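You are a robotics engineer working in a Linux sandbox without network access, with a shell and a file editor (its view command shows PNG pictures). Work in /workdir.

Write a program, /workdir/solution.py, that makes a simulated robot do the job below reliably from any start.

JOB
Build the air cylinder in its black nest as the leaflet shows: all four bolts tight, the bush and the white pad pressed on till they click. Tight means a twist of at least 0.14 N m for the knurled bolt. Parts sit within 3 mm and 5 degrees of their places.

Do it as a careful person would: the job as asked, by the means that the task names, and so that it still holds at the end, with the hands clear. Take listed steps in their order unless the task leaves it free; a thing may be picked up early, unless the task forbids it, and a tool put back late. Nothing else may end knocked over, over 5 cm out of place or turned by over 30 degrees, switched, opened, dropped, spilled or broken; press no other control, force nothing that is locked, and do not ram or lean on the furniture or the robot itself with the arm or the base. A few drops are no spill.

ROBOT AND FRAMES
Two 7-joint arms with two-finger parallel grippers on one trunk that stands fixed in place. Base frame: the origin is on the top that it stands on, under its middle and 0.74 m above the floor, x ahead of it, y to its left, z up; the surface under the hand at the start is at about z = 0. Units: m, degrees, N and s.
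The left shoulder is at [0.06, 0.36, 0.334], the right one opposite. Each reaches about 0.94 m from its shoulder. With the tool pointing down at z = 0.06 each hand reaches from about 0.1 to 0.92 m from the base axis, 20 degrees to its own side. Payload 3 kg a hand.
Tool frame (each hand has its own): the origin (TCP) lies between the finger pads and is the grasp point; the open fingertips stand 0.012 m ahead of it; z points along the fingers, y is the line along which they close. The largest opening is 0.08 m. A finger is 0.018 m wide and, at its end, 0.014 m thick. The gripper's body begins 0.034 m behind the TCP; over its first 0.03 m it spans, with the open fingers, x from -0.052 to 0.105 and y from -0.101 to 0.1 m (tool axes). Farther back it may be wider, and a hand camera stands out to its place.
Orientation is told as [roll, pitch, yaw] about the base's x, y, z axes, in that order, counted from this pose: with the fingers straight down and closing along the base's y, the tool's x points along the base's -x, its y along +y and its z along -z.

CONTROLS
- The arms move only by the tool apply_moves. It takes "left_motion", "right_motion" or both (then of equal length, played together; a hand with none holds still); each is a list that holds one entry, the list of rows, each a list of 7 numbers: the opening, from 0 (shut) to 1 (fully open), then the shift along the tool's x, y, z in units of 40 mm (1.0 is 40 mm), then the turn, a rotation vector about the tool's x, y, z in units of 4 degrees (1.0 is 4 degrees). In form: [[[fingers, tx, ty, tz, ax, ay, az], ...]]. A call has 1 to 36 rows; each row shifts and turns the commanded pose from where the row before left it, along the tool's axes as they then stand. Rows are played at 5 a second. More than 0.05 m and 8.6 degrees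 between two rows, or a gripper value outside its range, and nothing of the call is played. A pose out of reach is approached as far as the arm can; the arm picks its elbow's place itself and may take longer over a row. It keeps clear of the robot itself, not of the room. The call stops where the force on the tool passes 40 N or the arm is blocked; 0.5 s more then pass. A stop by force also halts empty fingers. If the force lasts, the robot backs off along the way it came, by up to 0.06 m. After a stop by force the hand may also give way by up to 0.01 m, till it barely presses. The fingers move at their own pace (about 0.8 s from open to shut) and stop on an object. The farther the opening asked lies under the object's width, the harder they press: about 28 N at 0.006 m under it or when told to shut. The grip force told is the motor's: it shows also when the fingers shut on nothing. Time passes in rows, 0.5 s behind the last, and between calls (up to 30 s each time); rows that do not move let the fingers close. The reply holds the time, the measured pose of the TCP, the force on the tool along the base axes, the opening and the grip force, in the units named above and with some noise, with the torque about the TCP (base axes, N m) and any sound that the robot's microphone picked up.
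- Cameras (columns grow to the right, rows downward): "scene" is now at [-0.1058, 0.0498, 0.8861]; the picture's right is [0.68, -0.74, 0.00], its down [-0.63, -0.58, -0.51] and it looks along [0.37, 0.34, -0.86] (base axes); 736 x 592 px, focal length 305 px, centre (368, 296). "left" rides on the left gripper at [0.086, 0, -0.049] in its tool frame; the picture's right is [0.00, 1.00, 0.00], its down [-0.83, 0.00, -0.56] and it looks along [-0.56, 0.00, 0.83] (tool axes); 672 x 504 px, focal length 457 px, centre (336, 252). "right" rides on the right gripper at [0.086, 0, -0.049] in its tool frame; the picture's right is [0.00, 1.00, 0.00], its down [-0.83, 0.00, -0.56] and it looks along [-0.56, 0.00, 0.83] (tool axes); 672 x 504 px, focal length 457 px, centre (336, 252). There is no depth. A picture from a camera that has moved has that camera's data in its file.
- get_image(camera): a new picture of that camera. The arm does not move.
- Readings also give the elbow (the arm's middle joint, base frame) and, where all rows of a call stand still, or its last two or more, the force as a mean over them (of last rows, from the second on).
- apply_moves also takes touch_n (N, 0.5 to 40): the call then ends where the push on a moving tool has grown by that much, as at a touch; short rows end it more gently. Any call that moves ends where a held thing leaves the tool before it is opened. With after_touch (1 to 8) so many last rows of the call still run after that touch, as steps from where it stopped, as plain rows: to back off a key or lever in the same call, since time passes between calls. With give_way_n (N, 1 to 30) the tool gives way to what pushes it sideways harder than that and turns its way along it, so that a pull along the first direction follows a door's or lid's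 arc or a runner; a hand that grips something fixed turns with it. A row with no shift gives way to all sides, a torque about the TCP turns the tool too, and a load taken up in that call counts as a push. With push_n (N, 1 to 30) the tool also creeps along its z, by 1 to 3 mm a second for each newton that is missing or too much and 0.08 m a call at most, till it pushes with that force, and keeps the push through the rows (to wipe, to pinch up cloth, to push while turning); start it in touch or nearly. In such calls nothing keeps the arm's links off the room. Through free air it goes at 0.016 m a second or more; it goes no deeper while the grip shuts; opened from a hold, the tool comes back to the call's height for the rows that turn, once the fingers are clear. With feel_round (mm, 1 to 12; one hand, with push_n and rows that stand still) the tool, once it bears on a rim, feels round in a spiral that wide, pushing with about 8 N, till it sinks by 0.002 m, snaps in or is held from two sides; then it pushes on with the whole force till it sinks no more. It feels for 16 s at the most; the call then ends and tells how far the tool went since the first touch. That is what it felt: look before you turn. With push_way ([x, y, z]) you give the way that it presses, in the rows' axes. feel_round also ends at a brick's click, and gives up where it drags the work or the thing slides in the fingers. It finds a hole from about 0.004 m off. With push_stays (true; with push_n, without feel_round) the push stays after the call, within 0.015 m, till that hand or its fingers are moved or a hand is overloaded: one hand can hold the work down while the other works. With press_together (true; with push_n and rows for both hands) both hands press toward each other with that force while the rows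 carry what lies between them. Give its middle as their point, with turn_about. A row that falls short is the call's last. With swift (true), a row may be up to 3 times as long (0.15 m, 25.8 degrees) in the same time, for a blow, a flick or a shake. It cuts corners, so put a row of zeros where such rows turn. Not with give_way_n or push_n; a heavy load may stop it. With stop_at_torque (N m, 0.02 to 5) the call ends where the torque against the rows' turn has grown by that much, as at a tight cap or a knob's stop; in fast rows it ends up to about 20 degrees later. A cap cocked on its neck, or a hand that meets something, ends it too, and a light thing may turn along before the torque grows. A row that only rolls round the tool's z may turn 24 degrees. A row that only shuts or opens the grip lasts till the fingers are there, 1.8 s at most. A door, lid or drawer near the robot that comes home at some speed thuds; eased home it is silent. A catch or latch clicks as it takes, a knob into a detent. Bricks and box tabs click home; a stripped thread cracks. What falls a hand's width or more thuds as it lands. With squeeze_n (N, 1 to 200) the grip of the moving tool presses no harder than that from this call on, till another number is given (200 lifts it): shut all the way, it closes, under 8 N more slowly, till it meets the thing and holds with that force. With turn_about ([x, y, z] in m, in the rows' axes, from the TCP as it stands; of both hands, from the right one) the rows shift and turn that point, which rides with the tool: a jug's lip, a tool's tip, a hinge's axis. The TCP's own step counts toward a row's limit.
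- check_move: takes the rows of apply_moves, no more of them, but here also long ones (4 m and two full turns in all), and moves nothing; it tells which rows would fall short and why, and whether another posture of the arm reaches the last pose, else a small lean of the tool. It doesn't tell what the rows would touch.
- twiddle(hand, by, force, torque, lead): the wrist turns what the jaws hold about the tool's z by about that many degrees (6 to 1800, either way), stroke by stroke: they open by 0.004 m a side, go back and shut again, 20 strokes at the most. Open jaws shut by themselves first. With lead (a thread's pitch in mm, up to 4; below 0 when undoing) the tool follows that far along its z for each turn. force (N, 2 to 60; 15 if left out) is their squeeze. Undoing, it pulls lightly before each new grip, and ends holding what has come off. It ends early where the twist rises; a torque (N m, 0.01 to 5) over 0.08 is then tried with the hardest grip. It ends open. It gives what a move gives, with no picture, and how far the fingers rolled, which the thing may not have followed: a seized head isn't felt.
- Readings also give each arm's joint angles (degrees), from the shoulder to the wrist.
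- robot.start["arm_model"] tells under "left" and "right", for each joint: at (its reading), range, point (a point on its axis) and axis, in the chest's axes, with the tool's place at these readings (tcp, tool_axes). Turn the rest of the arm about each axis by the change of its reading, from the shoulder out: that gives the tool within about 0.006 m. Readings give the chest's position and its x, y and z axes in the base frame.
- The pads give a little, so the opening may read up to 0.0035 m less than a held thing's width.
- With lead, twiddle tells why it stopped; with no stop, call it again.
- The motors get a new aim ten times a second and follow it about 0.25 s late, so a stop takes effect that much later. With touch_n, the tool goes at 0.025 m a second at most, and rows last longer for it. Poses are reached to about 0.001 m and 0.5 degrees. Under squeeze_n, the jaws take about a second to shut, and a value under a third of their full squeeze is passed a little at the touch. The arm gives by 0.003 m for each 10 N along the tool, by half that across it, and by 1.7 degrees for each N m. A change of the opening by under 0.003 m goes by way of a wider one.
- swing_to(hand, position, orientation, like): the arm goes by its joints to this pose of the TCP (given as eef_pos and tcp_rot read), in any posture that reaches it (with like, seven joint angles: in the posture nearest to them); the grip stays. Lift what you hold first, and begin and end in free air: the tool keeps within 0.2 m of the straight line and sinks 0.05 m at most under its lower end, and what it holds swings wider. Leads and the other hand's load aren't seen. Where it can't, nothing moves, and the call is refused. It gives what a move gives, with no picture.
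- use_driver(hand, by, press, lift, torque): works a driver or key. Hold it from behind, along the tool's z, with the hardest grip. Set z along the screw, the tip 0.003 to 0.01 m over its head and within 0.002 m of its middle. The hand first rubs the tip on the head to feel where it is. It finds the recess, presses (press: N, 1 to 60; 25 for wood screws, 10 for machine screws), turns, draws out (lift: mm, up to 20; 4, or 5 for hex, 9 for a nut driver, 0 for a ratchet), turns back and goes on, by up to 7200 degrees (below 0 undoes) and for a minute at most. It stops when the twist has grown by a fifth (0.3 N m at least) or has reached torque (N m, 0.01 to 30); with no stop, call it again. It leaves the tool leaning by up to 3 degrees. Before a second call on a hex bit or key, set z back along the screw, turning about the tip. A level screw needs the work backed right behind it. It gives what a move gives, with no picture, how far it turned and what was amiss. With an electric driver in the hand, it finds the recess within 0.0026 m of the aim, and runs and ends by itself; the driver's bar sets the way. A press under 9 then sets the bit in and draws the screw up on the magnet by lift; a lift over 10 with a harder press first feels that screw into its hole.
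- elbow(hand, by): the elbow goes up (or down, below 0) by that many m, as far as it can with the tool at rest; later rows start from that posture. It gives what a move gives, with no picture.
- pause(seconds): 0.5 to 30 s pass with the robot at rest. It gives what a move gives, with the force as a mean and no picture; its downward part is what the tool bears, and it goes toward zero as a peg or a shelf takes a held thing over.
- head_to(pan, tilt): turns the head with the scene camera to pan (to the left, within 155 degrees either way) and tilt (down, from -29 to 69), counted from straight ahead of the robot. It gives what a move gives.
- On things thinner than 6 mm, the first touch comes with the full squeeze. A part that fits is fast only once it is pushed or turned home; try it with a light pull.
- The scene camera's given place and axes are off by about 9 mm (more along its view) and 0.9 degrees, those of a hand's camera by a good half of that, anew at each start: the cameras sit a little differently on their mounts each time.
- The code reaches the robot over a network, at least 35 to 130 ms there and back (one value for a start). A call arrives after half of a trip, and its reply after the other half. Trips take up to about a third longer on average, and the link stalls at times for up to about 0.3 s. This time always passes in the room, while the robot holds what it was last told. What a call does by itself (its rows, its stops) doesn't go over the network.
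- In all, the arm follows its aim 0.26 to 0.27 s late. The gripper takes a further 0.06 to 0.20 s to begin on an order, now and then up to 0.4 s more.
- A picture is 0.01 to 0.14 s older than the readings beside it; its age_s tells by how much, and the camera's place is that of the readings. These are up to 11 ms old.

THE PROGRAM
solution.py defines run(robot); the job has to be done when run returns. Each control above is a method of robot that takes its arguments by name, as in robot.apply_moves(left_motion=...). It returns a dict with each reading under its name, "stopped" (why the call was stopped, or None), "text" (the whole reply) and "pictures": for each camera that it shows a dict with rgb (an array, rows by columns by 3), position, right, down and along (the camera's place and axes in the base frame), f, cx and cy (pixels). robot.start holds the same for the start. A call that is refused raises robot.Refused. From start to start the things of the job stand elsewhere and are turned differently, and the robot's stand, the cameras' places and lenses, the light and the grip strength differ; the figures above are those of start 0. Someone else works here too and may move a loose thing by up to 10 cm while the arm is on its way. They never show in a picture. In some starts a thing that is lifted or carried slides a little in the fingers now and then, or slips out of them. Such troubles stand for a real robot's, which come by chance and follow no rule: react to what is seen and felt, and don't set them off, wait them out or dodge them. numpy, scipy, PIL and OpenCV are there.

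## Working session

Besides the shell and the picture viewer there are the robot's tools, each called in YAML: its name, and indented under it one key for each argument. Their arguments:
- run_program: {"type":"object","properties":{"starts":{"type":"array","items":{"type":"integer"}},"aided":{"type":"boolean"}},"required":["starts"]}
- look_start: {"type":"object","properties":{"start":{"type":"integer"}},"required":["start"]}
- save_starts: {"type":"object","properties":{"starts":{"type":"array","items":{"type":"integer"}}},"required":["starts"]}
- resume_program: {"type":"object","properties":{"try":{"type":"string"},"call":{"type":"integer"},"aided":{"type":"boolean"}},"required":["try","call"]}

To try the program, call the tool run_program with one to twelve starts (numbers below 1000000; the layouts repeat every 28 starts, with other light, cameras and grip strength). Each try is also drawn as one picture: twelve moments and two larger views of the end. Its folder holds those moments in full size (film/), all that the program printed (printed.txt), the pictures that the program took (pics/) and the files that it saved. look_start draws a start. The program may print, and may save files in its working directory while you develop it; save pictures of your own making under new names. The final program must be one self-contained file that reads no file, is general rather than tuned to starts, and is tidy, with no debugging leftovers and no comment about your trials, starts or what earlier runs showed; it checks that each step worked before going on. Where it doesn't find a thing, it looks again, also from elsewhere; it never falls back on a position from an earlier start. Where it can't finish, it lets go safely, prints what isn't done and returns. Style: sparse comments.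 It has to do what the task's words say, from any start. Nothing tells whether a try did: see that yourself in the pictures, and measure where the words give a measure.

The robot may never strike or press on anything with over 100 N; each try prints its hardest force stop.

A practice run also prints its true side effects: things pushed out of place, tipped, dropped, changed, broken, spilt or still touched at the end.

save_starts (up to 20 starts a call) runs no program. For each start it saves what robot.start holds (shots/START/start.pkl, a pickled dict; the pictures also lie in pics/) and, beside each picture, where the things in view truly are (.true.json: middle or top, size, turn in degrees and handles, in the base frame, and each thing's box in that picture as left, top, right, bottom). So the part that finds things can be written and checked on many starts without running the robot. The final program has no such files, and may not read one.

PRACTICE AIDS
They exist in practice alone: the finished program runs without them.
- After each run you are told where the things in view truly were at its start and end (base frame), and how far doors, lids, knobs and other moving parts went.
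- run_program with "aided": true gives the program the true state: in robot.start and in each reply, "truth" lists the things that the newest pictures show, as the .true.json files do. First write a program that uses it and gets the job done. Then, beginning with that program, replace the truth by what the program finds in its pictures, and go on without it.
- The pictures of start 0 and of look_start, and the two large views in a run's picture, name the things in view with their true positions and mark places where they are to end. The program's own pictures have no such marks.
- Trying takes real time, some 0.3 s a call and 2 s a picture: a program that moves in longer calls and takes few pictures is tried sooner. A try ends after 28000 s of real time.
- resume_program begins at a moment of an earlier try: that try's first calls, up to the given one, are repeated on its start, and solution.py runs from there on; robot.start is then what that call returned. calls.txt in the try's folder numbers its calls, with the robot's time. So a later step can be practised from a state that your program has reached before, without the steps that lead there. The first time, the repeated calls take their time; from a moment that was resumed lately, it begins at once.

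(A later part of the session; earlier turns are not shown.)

```bash
cd /workdir && cat src/00_head.py src/60_plan.py
```

```text
"""Builds the air cylinder in its nest, in the leaflet's order.

Lengths are in metres and angles in degrees, in the robot's base frame unless said otherwise.
"""
import itertools
from collections import Counter
from contextlib import suppress
from dataclasses import dataclass, replace
from functools import cache, cached_property, partial

import cv2
import numpy as np
from scipy import ndimage
from scipy.spatial.transform import Rotation

MM = 0.001
UP = np.array([0.0, 0.0, 1.0])
HANDS = ("left", "right")


class Trouble(Exception):
    """A step did not work."""


class Dropped(Trouble):
    """The hand has lost its part."""


class Missing(Trouble):
    """A thing cannot be found, or not be got at."""


def vec(*values):
    return np.hstack(values).astype(float)


def norm(v, axis=-1):
    return np.linalg.norm(v, axis=axis)


def unit(v):
    return v / np.maximum(norm(v)[..., None], 1e-12)


def batches(rows, size):
    return [rows[k:k + size] for k in range(0, len(rows), size)]


def wrap(angle, period=360.0):
    return (angle + period / 2) % period - period / 2


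def rz(angle):
    a = np.radians(angle)
    c, s, o = np.cos(a), np.sin(a), np.zeros_like(a)
    return np.stack([c, -s, o, s, c, o, o, o, o + 1], -1).reshape(np.shape(a) + (3, 3))


def ry(angle):
    a = np.radians(angle)
    c, s, o = np.cos(a), np.sin(a), np.zeros_like(a)
    return np.stack([c, o, s, o, o + 1, o, -s, o, c], -1).reshape(np.shape(a) + (3, 3))


def turned(rotvec):
    return Rotation.from_rotvec(rotvec, degrees=True).as_matrix()


def turn_of(R):
    return Rotation.from_matrix(R).as_rotvec(degrees=True)


def turn_onto(start, goal):
    return Rotation.align_vectors(goal, start)[0].as_matrix()


DOWN = np.diag([-1.0, 1.0, -1.0])


def tool_axes(yaw, pitch=0.0):
    return rz(yaw) @ ry(pitch) @ DOWN


# ---------------------------------------------------------------- choosing grips and postures

# How far below its top, in mm, the fingertips take each part, and how wide it is there.
HOLDS = {"rear head": (12, 58), "cushion ring": (5, 26), "barrel": (22, 38), "piston": (24, 10),
         "magnet ring": (7.5, 28), "spring": (16, 21.5), "front head": (12, 58), "bush": (8, 24),
         "bolt": (14, 17.6), "wiper ring": (7.5, 20), "pad": (11, 22)}
# How far from its foot a fallen part may be taken, where that is not its middle, and how wide it is there.
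FALLEN_HOLDS = {"barrel": ((35, 38), (52, 38)), "piston": ((67, 10), (87, 10), (30, 10), (7, 31)),
                "spring": ((28, 21.5),), "bush": ((17, 24), (2, 16)),
                "bolt": ((115, 17.6), (78, 6), (54, 6), (30, 6), (12, 6))}
PORT_HEIGHT, PORT_ROOM = 0.012, 0.007
FINGER_PLAY, STROKE_PLAY, SHAFT_SLACK = 0.012, 0.005, 0.008
FINGER_END = vec(0.009, 0.014, TIP)
HOVER = 0.07
RELAY_COST, COST_LIMIT = 2.0, 30.0


@dataclass(eq=False)
class Grip:
    """A part as it sits in the tool frame, its width there, how much wider the fingers open,
    and where it ends if they push it as they close."""
    held: Thing
    width: float
    cost: float = 0.0
    play: float = FINGER_PLAY
    pushed: Thing = None

    @property
    def opening(self):
        return min(self.width + self.play, FULL_OPENING)

    @property
    def is_thin(self):
        return self.width <= 0.01

    def tool_for(self, thing, spin):
        axes = rz(spin) @ thing.axes @ self.held.axes.T
        return thing.middle - axes @ self.held.middle, axes

    def reached_from(self, start, cost, play):
        return Grip(start, self.width, self.cost + cost, self.play + play, self.held)

    @cached_property
    def sideways(self):
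        """The same with the part off to one side, for a finger to push it to the middle."""
        room = (FULL_OPENING - self.opening) / 2
        return [self.reached_from(self.held.shifted(vec(0, aside, 0)), 2.5, 2 * abs(aside))
                for aside in (room / 2, -room / 2, room, -room) if abs(aside) > 4 * MM]

    @cache
    def skewed(self, tilt):
        """The same with a lying shaft at an angle, for the fingers to turn it into line."""
        up, pivot = self.held.axes @ ry(tilt)[2], self.held.at + self.held.local(TIP * UP)[2] * self.held.axis
        found = [self.reached_from(self.held.shifted(-pivot).carried(pivot, turned(way * angle * up)), 2 + angle / 20,
                                   0.028 * np.tan(np.radians(angle))) for angle in range(12, 69, 8) for way in (1, -1)]
        return [grip for grip in found
                if not grip.held.shape.holds(grip.held.local(hand_balls("left", grip.opening)[:, :3]), -5 * MM).any()]


def grip_at(part, tip, axes, cost, width=None):
    return Grip(part.in_tool(tip - TIP * axes[:, 2], axes), width or HOLDS[part.kind][1] * MM, cost)


@cache
def standing_grips(kind, depth, handicap=0.0):
    height, inset, found = SHAPES[kind].height, min(depth / 2, TIP), []
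    turns = range(0, 360, 90) if kind == "rear head" else [0]
    offsets = [0] if kind == "bolt" else vec(0, 1, -1) * (0.012 if "head" in kind else 3.5 * MM)
    for turn, pitch, offset in itertools.product(turns, range(-60, 61, 6), offsets):
        axes, over_port = tool_axes(turn, pitch), turn % 180 > 0
        corner = inset * np.cos(np.radians(pitch)) + 7.5 * MM * abs(np.sin(np.radians(pitch)))
        contact = max(min(height - depth + corner, height - 2.5 * MM), corner + 1.5 * MM)
        tip = PORT_HEIGHT * UP - PORT_ROOM * axes[:, 2] if over_port else contact * UP + inset * axes[:, 2]
        cost = handicap + 0.5 * over_port + 0.2 * bool(pitch) + abs(pitch) / 40 + bool(offset)
        found.append(grip_at(standing(kind, (0, 0)), tip + offset * rz(turn)[:, 0], axes, cost))
    return sorted(found, key=lambda grip: grip.cost)


def low_grip(part, contact, axes, cost, width):
    """With the fingertips as far past a point as the table allows."""
    inset = (contact[2] - part.floor - 1.5 * MM - FINGER_END[0] * abs(axes[2, 0])) / -axes[2, 2]
    return grip_at(part, contact + min(inset, 5 * MM) * axes[:, 2], axes, cost, width)


@cache
def fallen_grips(kind, tilt):
    """Across the part, or at a higher cost, from end to end."""
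    part, found = resting(kind, (0, 0), 0, tilt), []
    over_port = 0.018 * UP * part.shape.is_square * abs(part.axis[0])
    holds = ([(0, part.at + along * MM * part.axis, width * MM) for along, width in FALLEN_HOLDS.get(kind, ())]
             or [(0, part.middle + over_port, None)])
    if kind == "piston":
        holds.append((90, part.at + 7 * MM * part.axis + 0.013 * UP, 0.0135))
    elif kind not in ("spring", "bolt") and abs(tilt - 90) < 25:
        holds.append((90, part.middle + over_port, np.ptp(part.shape.rims[:, :3] @ part.axes[0])))
    for (turn, contact, width), flip, pitch in itertools.product(holds, (0, 180), range(-54, 55, 6)):
        found.append(low_grip(part, contact, tool_axes(turn + flip, pitch), (abs(pitch) + turn) / 80, width))
    return sorted(found, key=lambda grip: grip.cost)


def grips(part):
    """The ways to hold a part, the plainest first."""
    if part.is_fallen:
        return fallen_grips(part.kind, round(part.tilt))
    depth, is_long = HOLDS[part.kind][0] * MM, part.kind in ("barrel", "piston", "spring")
    return standing_grips(part.kind, depth) + (standing_grips(part.kind, 0.011, 2.0) if is_long else [])


def rough_holds(part):
    """Holds that do for drawing a part along: a pinch at any angle, or a corner of the shut fingers on its top."""
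    points = part.balls()[:, :3]
    top = points[points[:, 2] > points[:, 2].max() - MM].mean(0)
    core = top - min(part.shape.radius, (top[2] - part.floor) / 2) * UP
    for yaw, pitch in itertools.product(range(0, 360, 15), range(-42, 43, 14)):
        axes = tool_axes(yaw, pitch)
        along, across, _ = ((points - top) @ rz(yaw)).T
        low, high = np.percentile(across[np.abs(along) < 0.011], (0, 100))
        if high - low < FULL_OPENING - FINGER_PLAY:
            yield low_grip(part, core + axes[:, 1] * (low + high) / 2, axes, 20 * (high - low), high - low)
        for roll in (8, -8, 16, -16, 22, -22) if top[2] - part.floor < 0.04 else ():
            rolled = axes @ turned(vec(roll, 0, 0))
            yield Grip(part.in_tool(top + rolled @ (FINGER_END * np.sign(rolled[2])), rolled), 0, 4 + abs(roll) / 20, 0)


@dataclass(eq=False)
class Site:
    """Where a part is taken or put: the heights that the hand may come down from, the better first,
    the work that the fingers may come close to, and how far the part is to be turned either way or drawn along."""
    thing: Thing
    rises: tuple
    work: tuple = ()
    spins: tuple = ()
    sweep: float = 0.0
    slide: tuple = (0.0, 0.0, 0.0)


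@dataclass
class Stance:
    """A tool pose at a site, reached straight down from a posture that lies higher by the rise."""
    hand: str
    grip: Grip
    site: Site
    at: np.ndarray
    axes: np.ndarray
    rise: float
    posture: np.ndarray
    cost: float

    def gap(self, thing):
        """How near the arm comes to a thing."""
        balls = hand_balls(self.hand, self.grip.opening)
        links = arm_balls(self.hand, lowered(self.hand, self.posture[None], self.rise)[-1, 0])
        centres, radii = np.vstack([placed(balls, self.at, self.axes), links]), np.r_[balls[:, 3], ARM_R]
        return (block_gaps(thing.blocks(), np.linspace(centres, centres + self.site.slide, 9)).min(-1) - radii).min()


def followed(hand, q, ats, axes):
    """The postures that an arm goes through as its tool follows some poses."""
    passed = []
    for at, goal in zip(ats, axes):
        for _ in range(2):
            J, (p, R) = jacobian(hand, q), tool_pose(hand, q)
            error = np.c_[at - p, np.cross(R, goal, axis=-2).sum(-1) / 2]
            q = q + np.degrees(J.swapaxes(1, 2) @ np.linalg.solve(J @ J.swapaxes(1, 2) + 1e-5 * np.eye(6),
                                                                  error[..., None]))[..., 0]
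        passed.append(q)
    return np.array(passed)


def lowered(hand, q, drop):
    at, axes = tool_pose(hand, q[0])
    return followed(hand, q, between(at, at - drop * UP, 0.025), itertools.repeat(axes))


def strain(q):
    """A cost that grows near the joints' limits and away from the plain elbow-up posture."""
    room = np.minimum(q - np.maximum(Q_MIN, (-180, -180, -180, 34, -180, -180, -360)), Q_MAX - q)
    room = (room * (1, 1, 1, 1.6, 1, 1, 0.7)).min(-1)
    cost = 3 * np.clip(1 - room / 20, 0, 1) ** 2 + np.abs(q[..., 2]) / 90 + np.abs(q[..., 4]) / 150
    return np.where(room > 4, cost + 1.5 * (q[..., 5] < 5) + np.maximum(q[..., 3] - 160, 0) / 5, np.inf)


def crowding(gap, enough):
    return np.where(gap >= 0, 2 * np.clip(1 - gap / enough, 0, 1) ** 2, np.inf)


def cramp(hand, room, grip, site, ats, axes):
    """The cost of the hand's nearness to other things, for each row of poses."""
    balls = hand_balls(hand, grip.opening)
    centres = placed(balls, ats, axes)
    close = np.min([centres[..., 2], *np.moveaxis(block_gaps(site.work, centres), -1, 0)], (0, 2)) - balls[:, 3]
    gap = np.minimum(room.gap(centres, balls[:, 3]).min(1), close[:, balls[:, 2] < -0.035].min(1))
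    cost = crowding(gap - 3 * MM, 0.015) + (crowding(close.min(1) - MM, 5 * MM) if site.sweep else 0)
    if grip.pushed and np.isfinite(cost).any():
        pushed = placed(grip.pushed.balls(), ats[:, 0], axes[:, 0]) * (1, 1, 0)
        cost += crowding(room.including(site.work).gap(pushed, 0) + SHAFT_SLACK * grip.is_thin, SHAFT_SLACK)
    return np.where(close.min(1) < 0, np.inf, cost)


def best_stance(hand, room, grip, site, limit=COST_LIMIT):
    """The cheapest stance with that grip; None if none is under the limit."""
    spins = site.spins or np.arange(0, 360, site.thing.symmetry or 7.5)
    middle = int(np.ceil(site.sweep / 13 + norm(site.slide) / 0.02))
    shares = np.linspace(-1, 1, 2 * middle + 1)
    ats, axes = grip.tool_for(site.thing, np.add.outer(spins, shares * site.sweep))
    if limit <= grip.cost or axes[0, 0, 2, 2] > -0.15:
        return None
    ats, best = ats + np.outer(np.maximum(shares, 0), site.slide), None
    cramps = cramp(hand, room, grip, site, ats, axes)
    for (extra, rise), k in itertools.product(enumerate(site.rises), np.argsort(cramps)):
        cost, pose = grip.cost + cramps[k] + 1.5 * extra, (ats[k, middle], axes[k, middle])
        q = postures(hand, pose[0] + rise * UP, pose[1], 3.0) if cost < limit else np.zeros((0, 7))
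        q = q[cost + strain(q) + 0.2 < limit]
        if not len(q):
            continue
        passed = lowered(hand, q, rise)
        costs = cost + room.dislike(hand, q) + np.abs(np.diff(passed, axis=0)).max((0, 2)) / 20
        swept = [followed(hand, passed[-1], ats[k, middle::way], axes[k, middle::way])[-1] for way in (1, -1) if middle]
        passed = np.array([passed[0], passed[len(passed) // 2], passed[-1], *swept])
        costs += strain(passed).max(0) * (2 if site.sweep else 1)
        passed, costs = passed[:, costs < limit], costs[costs < limit]
        if len(costs):
            costs += crowding(room.including(site.work).spare(hand, passed).min(0), 0.025)
            if costs.min() < limit:
                limit = costs.min()
                best = Stance(hand, grip, site, *pose, rise, passed[0, costs.argmin()], limit)
    return best


@dataclass
class Move:
    """One carry of a part, or without a put, a draw along the table. Its cost includes what has to follow.
    A bolt may be taken only to rake another part."""
    take: Stance
    put: Stance = None
    cost: float = 0.0
    raked: Thing = None


class Planner:
    """Plans the moves of one part, in the rooms that the two arms have."""

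    def __init__(self, rooms, work):
        self.rooms, self.work, self.known = rooms, work, {}

    def site(self, thing, any_yaw=False):
        near = block_gaps(self.work, thing.middle * (1, 1, 0)) < 0
        clear = max([0, *np.array(self.work)[near, 6] - thing.floor]) + 0.015
        low = HOVER if thing.kind == "bolt" else HOLDS[thing.kind][0] * MM + 0.018
        rises = sorted({max(HOVER, clear), max(low, clear)}, reverse=True)
        return Site(thing, rises, self.work, range(0, 360, 15) if any_yaw else ())

    def stance(self, hand, grip, site, limit):
        case = hand, grip, site.thing, *site.slide
        stance, tried = self.known.get(case, (None, 0))
        if not stance and limit > tried:
            stance = best_stance(hand, self.rooms[hand], grip, site, limit)
            self.known[case] = stance, limit
        return stance if stance and stance.cost < limit else None

    def cheapest(self, choices, limit=COST_LIMIT):
        best = None
        for hand, grip, site in choices:
            best = self.stance(hand, grip, site, best.cost if best else limit) or best
        return best

    def lift(self, hand, grip, site, limit):
        part = site.thing
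        approaches = [grip, *grip.sideways] if part.is_low or part.is_fallen else [grip]
        if grip.is_thin and abs(part.tilt - 90) < 10:
            approaches += grip.skewed(round(part.tilt))
        return self.cheapest(((hand, approach, site) for approach in approaches), limit)

    def lifts(self, part, limit):
        """The ways to take a part, as (grip, stance)."""
        site = self.site(part)
        for grip, hand in itertools.product(grips(part), HANDS):
            if take := self.lift(hand, grip, site, limit):
                limit = limit if part.is_fallen else min(limit, take.cost + 3)
                yield grip, take

    def is_handy(self, part, limit):
        site = self.site(part)
        return any(self.stance(hand, grip, site, limit) for grip in grips(part) if grip.cost < 1 for hand in HANDS)

    def direct(self, part, goal, limit=COST_LIMIT):
        best, site = None, self.site(part)
        for grip, hand in itertools.product(grips(part), HANDS):
            put = self.stance(hand, grip, goal, limit - grip.cost)
            if take := put and self.lift(hand, grip, site, limit - put.cost):
                limit = take.cost + put.cost
                best = Move(take, put, limit)
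        return best

    def relay(self, part, spots, goal=None, limit=COST_LIMIT):
        """To the one of the free spots from which the goal is reached best."""
        lifts, best = sorted(self.lifts(part, limit - RELAY_COST), key=lambda lift: lift[1].cost), None
        if goal:
            spots = [spot.moved(vec(0, 0, 0, yaw * UP)) for spot in spots for yaw in range(0, spot.symmetry or 1, 30)]
        for spot in spots if lifts else ():
            cost, site = RELAY_COST + abs(wrap(spot.tilt, 90)) / 8, self.site(spot, any_yaw=not goal)
            if goal:
                onward = self.direct(spot, goal, limit - cost - lifts[0][1].cost)
                cost += onward.cost if onward else np.inf
            for grip, take in lifts:
                if put := self.stance(take.hand, grip, site, limit - cost - take.cost):
                    limit = cost + take.cost + put.cost
                    best = Move(take, put, limit)
        return best

    def slides(self, part):
        """Short ways along the table to where a part can be taken."""
        floor = self.rooms["left"].including(self.work)
        slides = [length * rz(angle)[0] for length in (0.16, 0.1, 0.06, 0.03) for angle in range(0, 360, 15)]
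        gaps = floor.gap(np.linspace(0, slides, 9, axis=1)[:, :, None] + part.balls()[:, :3] * (1, 1, 0), 0)
        rolling = norm(np.cross(unit(np.array(slides)), part.axis))
        for k in np.argsort(0.2 * norm(slides) + 0.1 * rolling - np.minimum(gaps[:, -1], 0.055)):
            if gaps[k].min() >= min(gaps[k, 0], 5 * MM) and self.is_handy(part.shifted(slides[k]), 6):
                yield slides[k]

    def holds(self, part):
        site = replace(self.site(part), spins=[0])
        found = [best_stance(hand, self.rooms[hand], hold, site, 12) for hold in rough_holds(part) for hand in HANDS]
        return sorted(filter(None, found), key=lambda stance: stance.cost)[:60]

    def draw(self, holds, slide):
        best = self.cheapest(((hold.hand, hold.grip, replace(hold.site, slide=slide)) for hold in holds), 12)
        return best and Move(best)

    def rake(self, part, slide, bolt, around):
        best, heading = None, np.degrees(np.arctan2(slide[1], slide[0]))
        bounds = replace(self.rooms["left"], blocks=FOOT_ZONES, clutter=None)
        for roll, lean, aside in itertools.product((0, 40, -40, 80, -80), (40.0, 52.0), (0, 20, -20, 40, -40)):
            pose = behind(part, unit(slide), rz(heading + aside) @ ry(lean) @ rz(roll))
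            swept = np.linspace(0, slide, 9)[:, None] + pose.balls()[:, :3]
            if block_gaps(around, swept).min() > 3 * MM and bounds.gap(swept, 0).min() > 0:
                best = self.direct(bolt, replace(self.site(pose), slide=slide), best.cost - 1 if best else 12) or best
        return best and replace(best, raked=part)


def behind(part, way, axes):
    """A leaning bolt with its tip just over the table, ready to push a low part that way."""
    tips = vec(part.middle[:2], 4.5 * MM) - np.arange(0, 0.09, MM / 2)[:, None] * way
    gaps = block_gaps(part.blocks(), tips[:, None] + np.arange(0, 0.07, MM)[:, None] * axes[:, 2]).min((1, 2))
    return Thing("bolt", tips[np.argmax(gaps > 5.5 * MM)], axes)


def turning_stance(rooms, site, heading, depth, sweeps):
    """The stance for the longest strokes on a bolt that lies in that heading from the rod."""
    best, limit = None, COST_LIMIT
    for sweep, grip, hand in itertools.product(sweeps, standing_grips("bolt", depth), HANDS):
        spins = [heading + side + aside for side in (0, 180) for aside in range(sweep - 50, 51 - sweep, 10)]
        grip = replace(grip, cost=4 * grip.cost + 100 / sweep, play=STROKE_PLAY)
        if stance := best_stance(hand, rooms[hand], grip, replace(site, spins=spins, sweep=sweep), limit):
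            best, limit = stance, stance.cost
    return best


def righting_tilts(part):
    """The tilts at which a fallen part may be set down, for it to tip the rest of a quarter turn back."""
    steady = 0.6 * np.degrees(np.arctan2(part.shape.radius, part.shape.height / 2))
    if part.tilt > 135:
        return [90, 99, 108] + [114, 119] * (not part.shape.is_square)
    if part.kind == "bolt" or part.kind == "bush" and part.tilt > 45:
        return []
    return [tilt for tilt in (0, 8, 16, 26, 34) if tilt <= steady * part.is_fallen]


def free_spots(room, part, ys, tilts):
    """Some places on the table, well apart, with room for a part and the hand."""
    points = grid((0.16, 0.47), ys, 0.01).reshape(-1, 1, 3)
    gap = room.gap(points + 5 * MM * UP, part.size if max(tilts, default=0) > 45 else part.shape.radius)
    merit = np.minimum(gap, 0.04) + 0.5 * np.minimum(room.gap(points + 0.1 * UP, 0), 0.13)
    merit[gap < 0.015] = 0
    spots = []
    while len(spots) < 10 and merit.max() > 0:
        spots.append(points[merit.argmax(), 0])
        merit[norm(points[:, 0] - spots[-1]) < 0.07] = 0
    return [resting(part.kind, spot, 0, tilt) for tilt in tilts for spot in spots]
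```

```bash
cd /workdir && sed -n 1,380p src/80_job.py
```

```text
# ---------------------------------------------------------------- the job

@dataclass
class Step:
    """A part, the built thing that it is aimed at, and heights of its foot in mm:
    where it first meets the work, where the hand lets go, and where it ends."""
    kind: str
    guide: str
    meets: float
    release: float
    seat: float
    corner: int = None

    @property
    def name(self):
        return self.kind if self.corner is None else f"{self.kind} {self.corner + 1}"

    @property
    def falls(self):
        return self.release > self.seat

    @property
    def clicks(self):
        return self.kind in ("bush", "pad")

    @property
    def offset(self):
        return np.zeros(3) if self.corner is None else vec(BOLT_HOLES[self.corner], 0) * MM

    def is_seated(self, part, seat):
        """Whether a part is in its place, or needs no more than a push to be."""
        height, tilt = (5 * MM, 16) if self.clicks or self.kind == "cushion ring" else (3.5 * MM, 8)
        off, turn = part.middle - seat.middle, wrap(part.yaw - seat.yaw, seat.symmetry or 1)
        return norm(off[:2]) < 5 * MM and abs(off[2]) < height and part.tilt < tilt and abs(turn) < 5


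STEPS = [
    Step("rear head", "nest", 18, 8, 8),
    Step("cushion ring", "rear head", 30, 28.6, 22),
    Step("barrel", "rear head", 32, 26, 26),
    Step("piston", "barrel", 96, 32, 32),
    Step("magnet ring", "piston", 144, 110, 46),
    Step("spring", "piston", 144, 84, 55),
    Step("front head", "barrel", 144, 90, 90),
    Step("bush", "piston", 144, 100, 100),
    *[Step("bolt", "front head", 112, 24, 24, corner) for corner in range(4)],
    Step("wiper ring", "front head", 144, 132, 121),
    Step("pad", "front head", 144, 132, 132),
]
IN_BARREL = {"magnet ring": "black", "spring": "green"}
BUSH_HELD_SIDEWAYS = 112
ATTEMPTS = 16
FAINTLY_SEEN, SEEN, PLAINLY_SEEN = 0.18, 0.24, 0.36

# A bolt's foot when it is home, its turn on the way there, and twists in N m: to run it down, then to tighten it.
BOLT_HOME, BOLT_TURN = 18 * MM, 2160
RUN_DOWN_TWIST, TIGHT_TWISTS = 0.1, (0.21, 0.21, 0.19, 0.18, 0.17, 0.16, 0.15, 0.15)


class Job:
    def __init__(self, robot):
        self.readings = dict(robot.start, catches=0)
        self.arms = {hand: Arm(robot, hand, self.readings) for hand in HANDS}
        front = max((arm.balls() @ (1, 0, 0, 1)).max() for arm in self.arms.values())
        self.base = Room(1.0, front + 0.02, blocks=(block((0.55, 0), LEAFLET_HEIGHT + 0.02, (0.3, 1)),))
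        self.fixtures, self.loose, self.lost, self.built = [], [], [], {}
        self.reachable, self.taken, self.tries, self.turned = set(), None, Counter(), Counter()

    # ------------------------------------------------------------ getting about and looking

    def others(self, *without):
        return [thing for thing in (*self.fixtures, *self.loose, *self.built.values()) if thing not in without]

    def other_arm(self, hand):
        return self.arms[HANDS[hand == "left"]]

    def room(self, hand, *without, other_posture=PARKED):
        balls = np.c_[arm_balls(self.other_arm(hand).hand, other_posture), ARM_R + 0.01]
        blocks = blocks_of(self.others(*without))
        caution = min(sum(len(arm.shunned) for arm in self.arms.values()), 2) * 1.5 * MM
        blocks += [zone + block((0, 0), caution, radius=caution) for zone in FOOT_ZONES]
        return replace(self.base.including(blocks), balls=np.vstack([MAST, balls]), shunned=self.arms[hand].shunned)

    def swing(self, hand, posture):
        arm, other = self.arms[hand], self.other_arm(hand)
        if np.abs(other.q - PARKED).max() > 6:
            other.swing(PARKED, self.room(other.hand, other_posture=arm.q))
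        arm.swing(posture, self.room(hand))

    def miss(self, part):
        if part in self.loose:
            self.loose.remove(part)
            self.lost.append(part)

    def look(self, hand):
        """A picture. Parts that it shows to have left their places are noted as lost."""
        arm = self.arms[hand]
        view = arm.picture(np.vstack([MAST, self.other_arm(hand).balls()]))
        for part in list(self.loose):
            if is_gone(part, view, self.others(part) + ([arm.load] if arm.held else [])):
                self.miss(part)
        return view

    def viewpoint(self, hand, eye, yaw, pitch):
        """The cost of bringing the camera to a place, and the posture for it."""
        room, axes = self.room(hand), tool_axes(yaw, pitch)
        at, balls = eye - axes @ CAMERA_AT, hand_balls(hand, FULL_OPENING)
        q = postures(hand, at, axes, 4.0)
        if not len(q) or room.gap(placed(balls, at, axes), balls[:, 3]) < 0.02:
            return np.inf, None
        cost = strain(q) + room.dislike(hand, q) + crowding(room.spare(hand, q), 0.02)
        cost += norm(q - self.arms[hand].q) / 90
        return cost.min(), q[cost.argmin()]

    def views_from(self, hand, places):
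        """Pictures from those of the camera places (x, y, z, yaw, pitch) that the arm reaches."""
        views = []
        for *eye, yaw, pitch in places:
            cost, posture = self.viewpoint(hand, eye, yaw, pitch)
            if np.isfinite(cost):
                with suppress(Trouble):
                    self.swing(hand, posture)
                    views.append(self.look(hand))
        return views

    def views_of(self, point, count, distance):
        """Pictures of a point from above and from several sides."""
        def cost(hand, place):
            is_parked = self.arms[hand].at[2] > 0.6
            return self.viewpoint(hand, place[:3], *place[3:])[0] + 1.5 * is_parked + 6 * (place[4] != 34)

        places = [vec(point - distance * (tool_axes(yaw, pitch) @ CAMERA_AXES)[:, 2], yaw, pitch)
                  for yaw in range(-180, 180, 30) for pitch in (8, 34, 54)]
        views = []
        for _ in range(count):
            hand, place = min(itertools.product(HANDS, places), key=lambda option: cost(*option))
            self.arms[hand].grip(FULL_OPENING)
            views += self.views_from(hand, [place])
            places = [other for other in places if norm((other - place)[:3]) > 0.3 * distance]
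        return views

    def survey(self):
        for arm in self.arms.values():
            arm.go(arm.at + vec(-0.3 * max(arm.at[0] - 0.4, 0), 0, 0.1))
        views = self.views_from("left", [(0.28, 0.32, 0.48, 0, 34)])
        self.base.left_wall = (self.arms["left"].balls() @ (0, 1, 0, 1)).max()
        for x, yaw, pitch in (0.34, -60, 5), (0.3, 20, 24), (0.25, 0, 34):
            self.base.left_wall = wall = max(table_edge(views) - 0.01, self.base.left_wall)
            views += self.views_from("left", [(x, wall - 0.165, 0.45, yaw, pitch)])
        views += self.views_from("left", [(0.37, wall - 0.36, 0.44, 0, 44), (0.34, wall - 0.56, 0.42, 60, 5),
                                          (0.25, 0.12, 0.48, 0, 34)])
        views += self.views_from("right", [(0.3, -0.42, 0.5, 0, 34), (0.25, -0.1, 0.48, 0, 34),
                                           (0.32, 0.2, 0.48, 0, 34), (0.34, 0.22, 0.42, -40, 5),
                                           (0.39, 0.1, 0.44, 20, 44), (0.36, 0, 0.42, 70, 5)])
        calibrate(views, [arm.lens for arm in self.arms.values()])
        for y in (wall - 0.3, wall - 0.55, None):
            try:
                return self.identify(views)
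            except Missing:
                if y is None:
                    raise
                views += self.views_of(vec(0.3, y, 0), 4, 0.48)

    def identify(self, views):
        def find(kind, xs, least_y, count=1):
            found = candidates(kind, views, xs, (least_y, wall), leaflets, things, count + 8)
            if len(found) < count or found[count - 1][0] < 0.01:
                raise Missing(f"the {kind} is nowhere to be seen")
            return [thing for _, thing in found[:count]]

        wall, leaflets, things = table_edge(views) + 2 * MM, [], []
        nest, = find("nest", (0.05, 0.6), -0.3)
        leaflets, things = find("leaflet", (0.3, 0.65), nest.at[1] - 0.35), [nest]
        for kind in list(LOOKS)[2:]:
            things += find(kind, (0.02, 0.62), nest.at[1] - 0.52, sum(step.kind == kind for step in STEPS))
        bolts = np.array([thing.at for thing in things if thing.kind == "bolt"])
        row = np.linalg.svd(bolts - bolts.mean(0))[2][0]
        self.fixtures = [standing("bolt block", bolts.mean(0), np.degrees(np.arctan2(row[1], row[0])))]
        self.built, self.loose = {"nest": nest}, things[1:]
        self.base = Room(wall, leaflets[0].at[0] + LEAFLET_DEPTH, leaflets)
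        self.base.clutter = clutter_field(clutter_heights(views, replace(self.room("left"), balls=MAST)))

    def is_in_barrel(self, part):
        """Whether a part shows in its place there, seen from straight above."""
        mouth = self.built["barrel"].top
        views = self.views_of(mouth, 1, 0.2)
        share = colour_share(views, IN_BARREL[part.kind], mouth + MM * grid((-11, 11), (-11, 11), 0.5)).mean()
        return share > 0.15 and self.locate(part, views[0], 3 * MM)

    def search(self, part, step):
        """Looks for a lost part near where it was, then all over the table. What was on the rod cannot be far."""
        room = self.base.including(ARM_FEET + blocks_of(self.others()))
        seat, is_due, sinks = self.place_of(step, step.seat), part.kind == step.kind, part.kind in IN_BARREL
        if is_due and sinks and self.is_in_barrel(seat):
            return seat
        seek = partial(sighting, part.kind, room=room, others=self.others(), seats=[seat] * (is_due and not sinks))
        table = [vec(x, y, 0) for y in np.arange(room.left_wall - 0.14, -0.45, -0.26) for x in (0.2, 0.42)]
        likeliest, most = None, SEEN
        for centre in part.middle * (1, 1, 0), *sorted(table, key=lambda place: norm(place - part.middle)):
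            found, contrast = seek(self.views_of(centre, 3, 0.33), centre, 0.23)
            if contrast > SEEN and (contrast < PLAINLY_SEEN or norm((found.middle - centre)[:2]) > 0.1):
                found, contrast = seek(self.views_of(found.middle, 3, 0.26), found.middle, 0.03 + found.size)
            if contrast > (SEEN + PLAINLY_SEEN) / 2:
                return found
            if sinks and norm((part.middle - seat.middle)[:2]) < 3 * MM and part.floor < 0.14:
                return seat
            if contrast > most and room.gap(found.middle[None], 0) > 0:
                likeliest, most = found, contrast
        if not likeliest:
            raise Missing(f"the {part.kind} is nowhere to be seen")
        return likeliest

    def recover(self, part, step):
        found, seat = self.search(part, step), self.place_of(step, step.seat)
        self.lost.remove(part)
        if part.kind != step.kind or not step.is_seated(found, seat):
            self.loose.append(found)
        elif step.kind == "cushion ring":
            self.reseat(step)
        else:
            self.built[step.name] = seat.shifted((found.at - seat.at) * (1, 1, 0))

    # ------------------------------------------------------------ planning

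    def place_of(self, step, height):
        guide, square = self.built[step.guide], self.built.get("rear head", self.built["nest"])
        return standing(step.kind, guide.top + guide.axes @ step.offset, square.yaw, height * MM)

    def work(self, *without):
        return blocks_of(built for built in self.built.values() if built not in without)

    def goal(self, step):
        top = max(built.top[2] for built in self.built.values())
        return Site(self.place_of(step, step.release), tuple(top - step.release * MM + vec(0.035, 0.015)), self.work())

    def planner(self, *without):
        return Planner({hand: self.room(hand, *without, *self.built.values()) for hand in HANDS}, self.work())

    def movable(self):
        return [part for part in self.loose if part.kind != "bolt"]

    def spots(self, part, tilts=None):
        room = replace(self.room("left", part), balls=MAST)
        return free_spots(room, part, (self.built["nest"].at[1] - 0.33, room.left_wall), tilts or righting_tilts(part))

    def forestall(self, step):
        """A move that frees a later part before the bolts are used up, or before the growing work shuts it in."""
        for part in self.movable() if step.corner == 0 else ():
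            if not any(self.planner(*self.movable()).lifts(part, COST_LIMIT)) and (move := self.extricate(part)):
                return move
        nest = self.built["nest"]
        for part in set(self.movable()) - self.reachable:
            earlier = itertools.takewhile(lambda other: other.kind != part.kind, STEPS)
            work = [standing(other.kind, nest.at + other.offset, nest.yaw, other.seat * MM) for other in earlier]
            then = Planner(self.planner(*self.movable()).rooms, blocks_of([nest, *work]))
            if part.kind == step.kind or norm(part.at - nest.at) > 0.15 or any(then.lifts(part, 7)):
                self.reachable.add(part)
            elif move := self.planner(part).relay(part, [spot for spot in self.spots(part) if then.is_handy(spot, 3)]):
                return move
        return None

    def plan(self, step):
        """The next move: the part to its place, or to a better spot, or a part that is in the way to a free one."""
        goal, parts = self.goal(step), [part for part in self.loose if part.kind == step.kind]

        def best_move(part, limit, *without):
            ways = self.planner(part, *without)
            direct = ways.direct(part, goal, limit)
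            if direct and (not part.is_fallen or part.kind == "spring"):
                limit = direct.cost - 0.5
            return ways.relay(part, self.spots(part), None if part.is_fallen else goal, limit) or direct

        move = None
        for part in parts:
            move = best_move(part, move.cost if move else COST_LIMIT) or move
        part = move.take.site.thing if move else parts[0]
        move = (self.make_room(part, best_move(part, move.cost - 6 if move else COST_LIMIT, *self.movable())) or move
                or self.lay_elsewhere(part, goal) or self.extricate(part)
                or self.make_room(part, self.extricate(part, *self.movable())))
        if not move:
            self.tries["plan"] += 1
            self.miss(part)
            self.start_afresh()
            raise (Trouble if self.tries["plan"] < 3 else Missing)(f"no arm gets at the {step.kind}")
        return move

    def make_room(self, part, wanted):
        """A move that takes another part out of the way of the wanted one."""
        def gap(thing):
            return min(stance.gap(thing) for stance in (wanted.take, wanted.put) if stance)

        for other in sorted(self.movable(), key=gap) if wanted else ():
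            if other is not part and gap(other) < 0.012:
                if move := self.planner(other).relay(other, [spot for spot in self.spots(other) if gap(spot) > 0.025]):
                    return move
        return None

    def lay_elsewhere(self, part, goal):
        """A move that takes a fallen part, as it lies, to where it can be righted."""
        spots = self.spots(part, [LYING_TILT[part.kind]]) if part.is_fallen else []
        return self.planner(part).relay(part, spots, None if righting_tilts(part) else goal)

    def extricate(self, part, *without):
        """A move that draws a part out of a tight place, with the fingers or with a bolt as a rake.
        Each time that this is needed again, it is another one."""
        def moves():
            for slide in itertools.islice(ways.slides(part), 16):
                yield ways.draw(holds, slide)
                if bolts and (part.is_low or part.is_fallen):
                    bolt = min(bolts, key=lambda bolt: norm(bolt.at - part.at))
                    yield self.planner(part, bolt, *without).rake(part, slide, bolt, around)

        ways = self.planner(part, *without)
        holds, around = ways.holds(part), blocks_of(self.others(part, *without))
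        bolts = [bolt for bolt in self.loose if bolt.kind == "bolt" and not bolt.is_fallen]
        return [None, *itertools.islice(filter(None, moves()), self.tries["draw"] % 5 + 1)][-1]

    def plan_held(self, arm, step, give_up):
        """A stance for a part that is still in the hand: at its place if it is to go there, else at a free spot."""
        ways, grip = self.planner(), Grip(arm.held, arm.width)
        spots = [ways.site(spot, any_yaw=True) for spot in self.spots(self.taken)] or [ways.site(self.taken)]
        choices = [[self.goal(step)] * (arm.held.kind == step.kind), spots][::-1 if give_up else 1]
        lying = [ways.site(spot, any_yaw=True) for spot in self.spots(self.taken, [LYING_TILT[arm.held.kind]])]
        for sites in *choices, lying:
            if stance := ways.cheapest((arm.hand, grip, site) for site in sites):
                return stance
        raise Trouble(f"there is no place for the {arm.held.kind}")

    # ------------------------------------------------------------ handling

    def locate(self, thing, view, shift, others=(), least=SEEN):
        """Corrects a resting thing's place from a view; tells whether that shows it."""
        turn = min(0.1 / thing.size, 6) * bool(thing.symmetry)
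        seen, contrast = fit(thing, [view], level(shift, turn), [*self.others(thing), *others])
        if contrast > least:
            thing.at, thing.axes = seen.at, seen.axes
        return contrast > least

    def approach(self, stance):
        """Brings the fingers down around a loose part, aiming by sight."""
        arm, part = self.arms[stance.hand], stance.site.thing
        planned, low = replace(part), min(HOLDS[part.kind][0] * MM + 0.012, stance.rise)
        arm.grip(FULL_OPENING)
        self.swing(arm.hand, stance.posture)
        for height, shift, least in (low, 4 * MM, SEEN), (0, 2 * MM, FAINTLY_SEEN):
            view = self.look(arm.hand)
            if not self.locate(part, view, shift, least=least) and arm.opening:
                self.miss(part)
                self.tries["sight"] += 1
                arm.shunned += [arm.goal] * (self.tries["sight"] > 1)
            if self.lost:
                raise Trouble(f"the {self.lost[0].kind} is no longer where it was")
            turn = part.axes @ planned.axes.T
            at, axes = part.at + turn @ (stance.at - planned.at), turn @ stance.axes
            arm.opening = stance.grip.opening
            arm.go(vec(at[:2], arm.aim[2]), axes)
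            if arm.go(at + height * UP, axes, touch_n=4) and (lag := arm.at[2] - at[2]) > 1.5 * MM > height:
                arm.go(at - lag * UP, axes, touch_n=4)
            if arm.at[2] > at[2] + 1.1 * height + (2 if arm.opening else 5) * MM:
                if arm.touched:
                    self.miss(part)
                arm.fall_short()
        return arm, part, (stance.grip.pushed or stance.grip.held).carried(at, axes).in_tool(arm.at, arm.axes)

    def take(self, stance):
        arm, part, held = self.approach(stance)
        held.at[1] -= held.middle[1]
        arm.grip(0)
        if abs(arm.width + MM - stance.grip.width) > 3 * MM + 0.1 * stance.grip.width * part.is_fallen:
            self.miss(part)
            raise Trouble(f"the fingers did not get the {part.kind}")
        self.loose.remove(part)
        self.taken, arm.held, arm.held_width = part, held, arm.width
        arm.rise(speed=0.05)
        self.measure_held(arm, self.look(arm.hand))

    def draw(self, stance):
        arm, part, _ = self.approach(stance)
        if arm.opening:
            arm.grip(0)
```

```bash
cd /workdir && sed -n 380,760p src/80_job.py
```

```text
            arm.grip(0)
            arm.go(arm.aim + MM * UP)
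            arm.go(arm.aim + stance.site.slide, touch_n=6)
            self.let_go(arm)
        else:
            arm.push(4)
            arm.go(arm.aim + stance.site.slide, speed=0.02, push_n=4, push_way=(-arm.aim_axes[2]).tolist())
        part.at = part.at + stance.site.slide
        self.miss(part)
        arm.rise()

    def rake(self, part, stance):
        """Draws a part along with the held bolt, in short strokes that are each aimed by sight."""
        arm, bolt = self.arms[stance.hand], stance.site.thing
        goal = part.at + stance.site.slide
        self.swing(arm.hand, stance.posture)
        for _ in range(8):
            view = self.look(arm.hand)
            if not self.locate(part, view, 9 * MM, [self.measure_held(arm, view)]) or norm(goal - part.at) < 8 * MM:
                break
            way, length = unit(goal - part.at), min(norm(goal - part.at), 0.022)
            at, axes = self.pose_for(stance, behind(part, way, bolt.axes), 3)
            arm.go(vec(at[:2], arm.aim[2]), axes)
            arm.go(at, axes, touch_n=3)
            if arm.at[2] > at[2] + 5 * MM:
                break
            arm.go(arm.aim + (length + 3 * MM) * way, axes, touch_n=5)
            part.at = part.at + length * way
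            arm.go(arm.aim + (2 * part.middle[2] + 8 * MM) * UP)
        self.miss(part)
        arm.rise()

    def measure_held(self, arm, view):
        held = fit_held(arm.held.carried(view.tcp, view.tool), view, self.others())
        arm.held = held.in_tool(view.tcp, view.tool)
        return held

    def pose_for(self, stance, goal, slack=1):
        """The tool pose, near the present one, that has the held part at a goal."""
        arm, planned = self.arms[stance.hand], stance.grip.held
        if max(norm(arm.held.middle - planned.middle) / (6 * MM), norm(arm.held.axis - planned.axis) / 0.08) > slack:
            raise Trouble(f"the {goal.kind} has slid in the fingers")
        held = arm.held.carried(arm.aim, arm.aim_axes)
        upright = turn_onto(held.axis, goal.axis)
        yaw = Thing(goal.kind, held.at, upright @ held.axes).yaw
        axes = rz(wrap(goal.yaw - yaw, 90) * goal.shape.is_square) @ upright @ arm.aim_axes
        return goal.at - axes @ arm.held.at, axes

    def lower(self, arm, at, axes, ground):
        """Brings a held part to a pose over some ground. If it touches early, it may have slid down that far."""
        if arm.go(at, axes, touch_n=4.5):
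            return
        slide = arm.load.floor - ground
        if arm.touched and slide < HOLDS[arm.held.kind][0] * MM:
            arm.held = arm.load.shifted(-slide * UP).in_tool(arm.at, arm.axes)
        arm.shunned.append(arm.goal)
        raise Trouble(f"the {arm.held.kind} met something on its way down")

    def let_go(self, arm):
        arm.held = None
        arm.grip(arm.width + 0.008)

    def set_down(self, stance):
        arm, spot = self.arms[stance.hand], stance.grip.held.carried(stance.at, stance.axes)
        self.swing(arm.hand, stance.posture)
        self.measure_held(arm, self.look(arm.hand))
        at, axes = self.pose_for(stance, spot)
        arm.go(vec(at[:2], arm.aim[2]), axes)
        if spot.kind == "bolt" and not spot.is_fallen:
            arm.go(at + (SHAPES["bolt block"].height - spot.at[2] + 4 * MM) * UP, axes, touch_n=4)
            self.find_hole(arm)
            at, axes = vec(arm.aim[:2], at[2]), arm.aim_axes
        self.lower(arm, at + 8 * MM * UP, axes, spot.floor)
        arm.go(at - 6 * MM * UP, axes, speed=0.01, touch_n=3)
        self.let_go(arm)
        self.loose.append(spot)
        arm.rise()
        arm.grip(FULL_OPENING)
        if self.taken.is_fallen or spot.tilt or not self.locate(spot, self.look(arm.hand), 4 * MM):
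            self.miss(spot)

    def insert(self, step, stance):
        """Aims the held part by sight and lowers it to where it is let go."""
        arm = self.arms[stance.hand]
        self.swing(arm.hand, stance.posture)
        for above in (8, 4):
            view = self.look(arm.hand)
            self.locate(self.built[step.guide], view, 2 * MM, [self.measure_held(arm, view)])
            at, axes = self.pose_for(stance, self.place_of(step, step.meets + above))
            arm.go(vec(at[:2], max(arm.aim[2], at[2])), axes)
            self.lower(arm, at, axes, step.meets * MM)
        arm.clicked = False
        if step.kind == "bolt":
            self.find_hole(arm)
        for _ in range(4):
            drop = arm.load.at[2] - (step.release - 5 * (not step.falls)) * MM
            arm.go(arm.aim - max(drop, 0) * UP, speed=0.02, touch_n=6)
            if arm.clicked or arm.load.at[2] < (step.release + (5 if step.clicks else 2.2)) * MM:
                return arm
            self.measure_held(arm, self.look(arm.hand))
            if arm.load.tilt > 4 or norm((arm.load.middle - self.place_of(step, 0).at)[:2]) > 5 * MM:
                break
            arm.push(10, feel_round=3)
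        raise Trouble(f"the {step.name} does not go in")

    def find_hole(self, arm):
        """Feels for the hole with light touches of a bolt's tip, then brings the bolt's head over the tip."""
        start, axes = arm.aim, arm.aim_axes
        for aside in (0 * UP, *2.8 * MM * rz(np.arange(0, 360, 60))[:, 0], *5.5 * MM * rz(np.arange(0, 360, 30))[:, 0]):
            if aside.any():
                arm.go(vec(arm.aim[:2], start[2]), axes)
                arm.go(start + aside)
            arm.go(start + aside - 0.01 * UP, speed=0.01, touch_n=2.5)
            if arm.at[2] < start[2] - 7.5 * MM:
                tip = arm.held.at - aside @ axes
                turn = turn_onto(arm.held.axis, arm.held.top - tip)
                arm.held = Thing("bolt", tip, turn @ arm.held.axes)
                if aside.any():
                    arm.go(arm.aim + axes @ (tip - turn.T @ tip), axes @ turn.T)
                return
        raise Trouble("the bolt does not find its hole")

    def push_home(self, arm, step):
        for force in (10, 20) if step.clicks else (5,):
            if not arm.clicked:
                arm.push(force)

    def press(self, arm, step):
        """Presses a part home with the fingertips' lowest edge; tells whether that got down far enough."""
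        edge = vec(FINGER_END[0] * np.clip(-20 * arm.aim_axes[2, 0], -1, 1), 0, TIP)
        at = self.place_of(step, step.seat).top - arm.aim_axes @ edge
        arm.go(vec(arm.aim[:2], max(at[2] + 0.018, arm.aim[2])))
        arm.grip(0.013 if step.kind == "bush" else 0)
        arm.go(vec(at[:2], arm.aim[2]))
        arm.go(at - 5 * MM * UP, speed=0.008, touch_n=4)
        self.push_home(arm, step)
        return arm.at[2] < at[2] + 2 * MM

    def put(self, step, stance):
        arm = self.insert(step, stance)
        if not step.falls and not arm.clicked:
            arm.push(10)
        if step.kind == "cushion ring":
            arm.go(arm.aim + 0.7 * MM * UP)
        self.let_go(arm)
        self.confirm(arm, step, step.kind != "cushion ring" or self.press(arm, step))

    def confirm(self, arm, step, home):
        """Takes the hand back and checks by sight that the part is in its place."""
        part = self.place_of(step, step.seat)
        self.lost.append(part)
        arm.rise()
        arm.grip(FULL_OPENING)
        if part.kind in IN_BARREL:
            seen = self.is_in_barrel(part)
        else:
            seen = self.locate(part, self.look(arm.hand), 1.5 * MM, least=PLAINLY_SEEN if part.kind == "bolt" else SEEN)
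        if not (home and seen):
            raise Trouble(f"the {step.name} is not seen in its place")
        self.lost.remove(part)
        self.built[step.name] = part

    def reseat(self, step):
        """Comes back to push a part home. Between the bolts, the bush has to be gripped for that."""
        gripped = step.kind == "bush" and "bolt 1" in self.built
        spins = range(0, 360, 90 if gripped else 10)
        site = replace(self.goal(step), work=self.work(self.built.get(step.name)), spins=spins)
        stance = self.planner().cheapest(itertools.product(HANDS, grips(site.thing), [site]))
        if not stance:
            raise Trouble(f"no arm can press the {step.name}")
        arm = self.arms[stance.hand]
        arm.grip(stance.grip.opening)
        self.swing(arm.hand, stance.posture)
        arm.clicked = False
        if gripped:
            if not arm.go(stance.at + 2 * MM * UP, touch_n=4):
                arm.fall_short()
            arm.grip(0)
            self.push_home(arm, step)
            self.let_go(arm)
        elif step.clicks:
            self.press(arm, step)
        else:
            self.confirm(arm, step, self.press(arm, step))
        arm.rise()

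    def line_up(self, head):
        """Turns the front head back if it has been knocked out of line with the rear one."""
        others, yaw = self.others(head), self.built["rear head"].yaw
        for _ in range(4):
            views = self.views_of(head.top, 1, 0.2)
            fits = [fit(head.moved(vec(0, 0, 0, turn * UP)), views, level(MM, 5), others) for turn in range(0, 90, 9)]
            error = wrap(yaw - max(fits, key=lambda pair: pair[1])[0].yaw, 90)
            head.axes = rz(yaw - error)
            if abs(error) < 2.5:
                return
            site = Site(head, (HOVER,), self.work(head), sweep=abs(error))
            if not (stance := self.planner().cheapest(itertools.product(HANDS, grips(head), [site]))):
                break
            arm = self.arms[stance.hand]
            arm.grip(FULL_OPENING)
            self.swing(arm.hand, stance.posture)
            if arm.go(stance.at, stance.axes, touch_n=4):
                arm.grip(0)
                arm.go(head.at + rz(error) @ (stance.at - head.at), rz(error) @ stance.axes)
                arm.grip(FULL_OPENING)
            arm.rise()
        raise Trouble("the front head is out of line")

    def secure(self):
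        """Presses the bush and the pad again while fewer of them are heard to have caught than are on."""
        steps = [step for step in STEPS if step.clicks and step.name in self.built]
        for step in steps[::-1] * 2:
            if self.readings["catches"] < len(steps):
                self.persist(self.reseat, step)
        if self.readings["catches"] < len(steps):
            print(f"Not certain: no click of the {' or the '.join(step.name for step in steps)} was heard")
        self.readings["catches"] = len(steps)

    # ------------------------------------------------------------ the bolts

    def reach_bolt(self, step, depth, sweeps):
        """Brings the open fingers around a bolt's head."""
        bolt = self.built[step.name]
        site = Site(standing("bolt", bolt.at, 0, BOLT_HOME), (0.04, 0.028), self.work(bolt))
        heading = self.built["front head"].yaw + np.degrees(np.arctan2(step.offset[1], step.offset[0]))
        stance = turning_stance(self.planner().rooms, site, heading, depth, sweeps)
        if not stance:
            raise Trouble(f"no arm can turn the {step.name}")
        arm = self.arms[stance.hand]
        arm.grip(FULL_OPENING)
        self.swing(arm.hand, stance.posture)
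        if not self.locate(bolt, self.look(arm.hand), 1.5 * MM):
            if not any(self.locate(bolt, view, 1.5 * MM) for view in self.views_of(bolt.top, 2, 0.2)):
                raise Trouble(f"the {step.name} is not seen in its place")
            self.swing(arm.hand, stance.posture)
        at = stance.at + (bolt.at - site.thing.at) * (1, 1, 0)
        arm.grip(stance.grip.opening)
        if not arm.go(at, stance.axes, touch_n=5):
            raise Trouble(f"the hand met something above the {step.name}")
        return arm, bolt, stance.site.sweep

    def run_down(self, step, short=0):
        """Screws a bolt in till it bears, or till it is so many degrees short of that."""
        arm, bolt, sweep = self.reach_bolt(step, 9 * MM, (50, 40, 30, 20))
        stops = 0
        while (left := BOLT_TURN - self.turned[step.name]) > (short + 2 * sweep if short else -720):
            count = 3 if left - short > 6 * sweep + 100 else 1
            angle, stopped = arm.stroke(bolt.at, sweep, 25, RUN_DOWN_TWIST, count)
            self.turned[step.name] += angle
            bolt.at[2] = BOLT_HOME + max(left - angle, 0) / 360 * MM
            stops += stopped
            if stopped and (left < 400 or stops > 2):
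                break
        arm.rise()

    def tighten(self, step, twists):
        """Tells how far the bolt turned before it took one of the twists."""
        arm, bolt, sweep = self.reach_bolt(step, 13 * MM, (20,))
        total = 0
        for twist in twists:
            angle, stopped = arm.stroke(bolt.at, sweep, 2.5, twist)
            total += angle
            if stopped:
                arm.rise()
                return total
        raise Trouble(f"the {step.name} does not get tight")

    def fasten(self, bolts):
        """Crosswise, with the first bolt held back so that the head stays level; then round till none yields."""
        for centred in self.built["piston"], self.built["bush"]:
            centred.at[:2] = self.built["front head"].at[:2]
        self.persist(self.run_down, bolts[0], 60)
        for step in (*bolts[1:], bolts[0]):
            self.persist(self.run_down, step)
        for twists in TIGHT_TWISTS, *[TIGHT_TWISTS[3:]] * 3:
            if max(self.persist(self.tighten, step, twists) for step in bolts) < 12:
                return

    # ------------------------------------------------------------ the steps

    def retreat(self):
        """After a mishap the hand goes back up. It leaves behind what it has lost, or what has stuck fast."""
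        for arm in self.arms.values():
            with suppress(Dropped):
                if arm.held and arm.width > arm.held_width - 3.5 * MM and (arm.rise(touch_n=10) or not arm.touched):
                    continue
            if arm.held:
                self.lost.append(arm.load)
            if not arm.opening:
                self.let_go(arm)
            arm.rise()

    def start_afresh(self):
        for arm in self.arms.values():
            arm.shunned.clear()

    def persist(self, action, *arguments):
        for attempt in range(ATTEMPTS):
            try:
                return action(*arguments)
            except Trouble as trouble:
                print(f"{trouble}")
                self.retreat()
                if attempt == ATTEMPTS - 1 or isinstance(trouble, Missing):
                    raise

    def advance(self, step):
        """Makes one move toward having the step's part in place."""
        self.tries["move"] += 1
        if self.tries["move"] > 2 * ATTEMPTS:
            raise Missing(f"the {step.name} cannot be brought to its place")
        holder = next((arm for arm in self.arms.values() if arm.held), None)
        while self.lost and not holder:
            self.recover(self.lost[0], step)
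        if step.name in self.built:
            return None
        parts = [self.taken] if holder else self.loose
        if any(part.kind == step.kind == "bush" and part.is_fallen for part in parts):
            step = replace(step, release=BUSH_HELD_SIDEWAYS)
        if holder:
            self.tries["put"] += 1
            stance = self.plan_held(holder, step, self.tries["put"] > 3)
        else:
            move, self.tries["put"] = self.forestall(step) or self.plan(step), 0
            self.tries["draw"] += bool(move.raked or not move.put)
            if not move.put:
                return self.draw(move.take)
            self.take(move.take)
            if move.raked:
                return self.rake(move.raked, move.put)
            stance = move.put
        return self.put(step, stance) if stance.site.thing.at[2] == step.release * MM else self.set_down(stance)

    def do(self, step):
        while step.name not in self.built:
            self.persist(self.advance, step)
        self.start_afresh()
        self.tries.clear()
        if step.kind == "bush":
            self.persist(self.line_up, self.built["front head"])
        if step.corner == 3:
            self.fasten([other for other in STEPS if other.kind == "bolt"])
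        if step.corner in (None, 3):
            self.secure()

    def finish(self):
        for arm in self.arms.values():
            with suppress(Trouble):
                if arm.held:
                    self.set_down(self.plan_held(arm, STEPS[0], True))
                self.swing(arm.hand, PARKED)


def run(robot):
    job, left = Job(robot), list(STEPS)
    try:
        job.survey()
        while left:
            job.do(left[0])
            left.pop(0)
    except Trouble as trouble:
        print(f"Not done, as {trouble}: {', '.join(step.name for step in left)}")
    job.finish()
```

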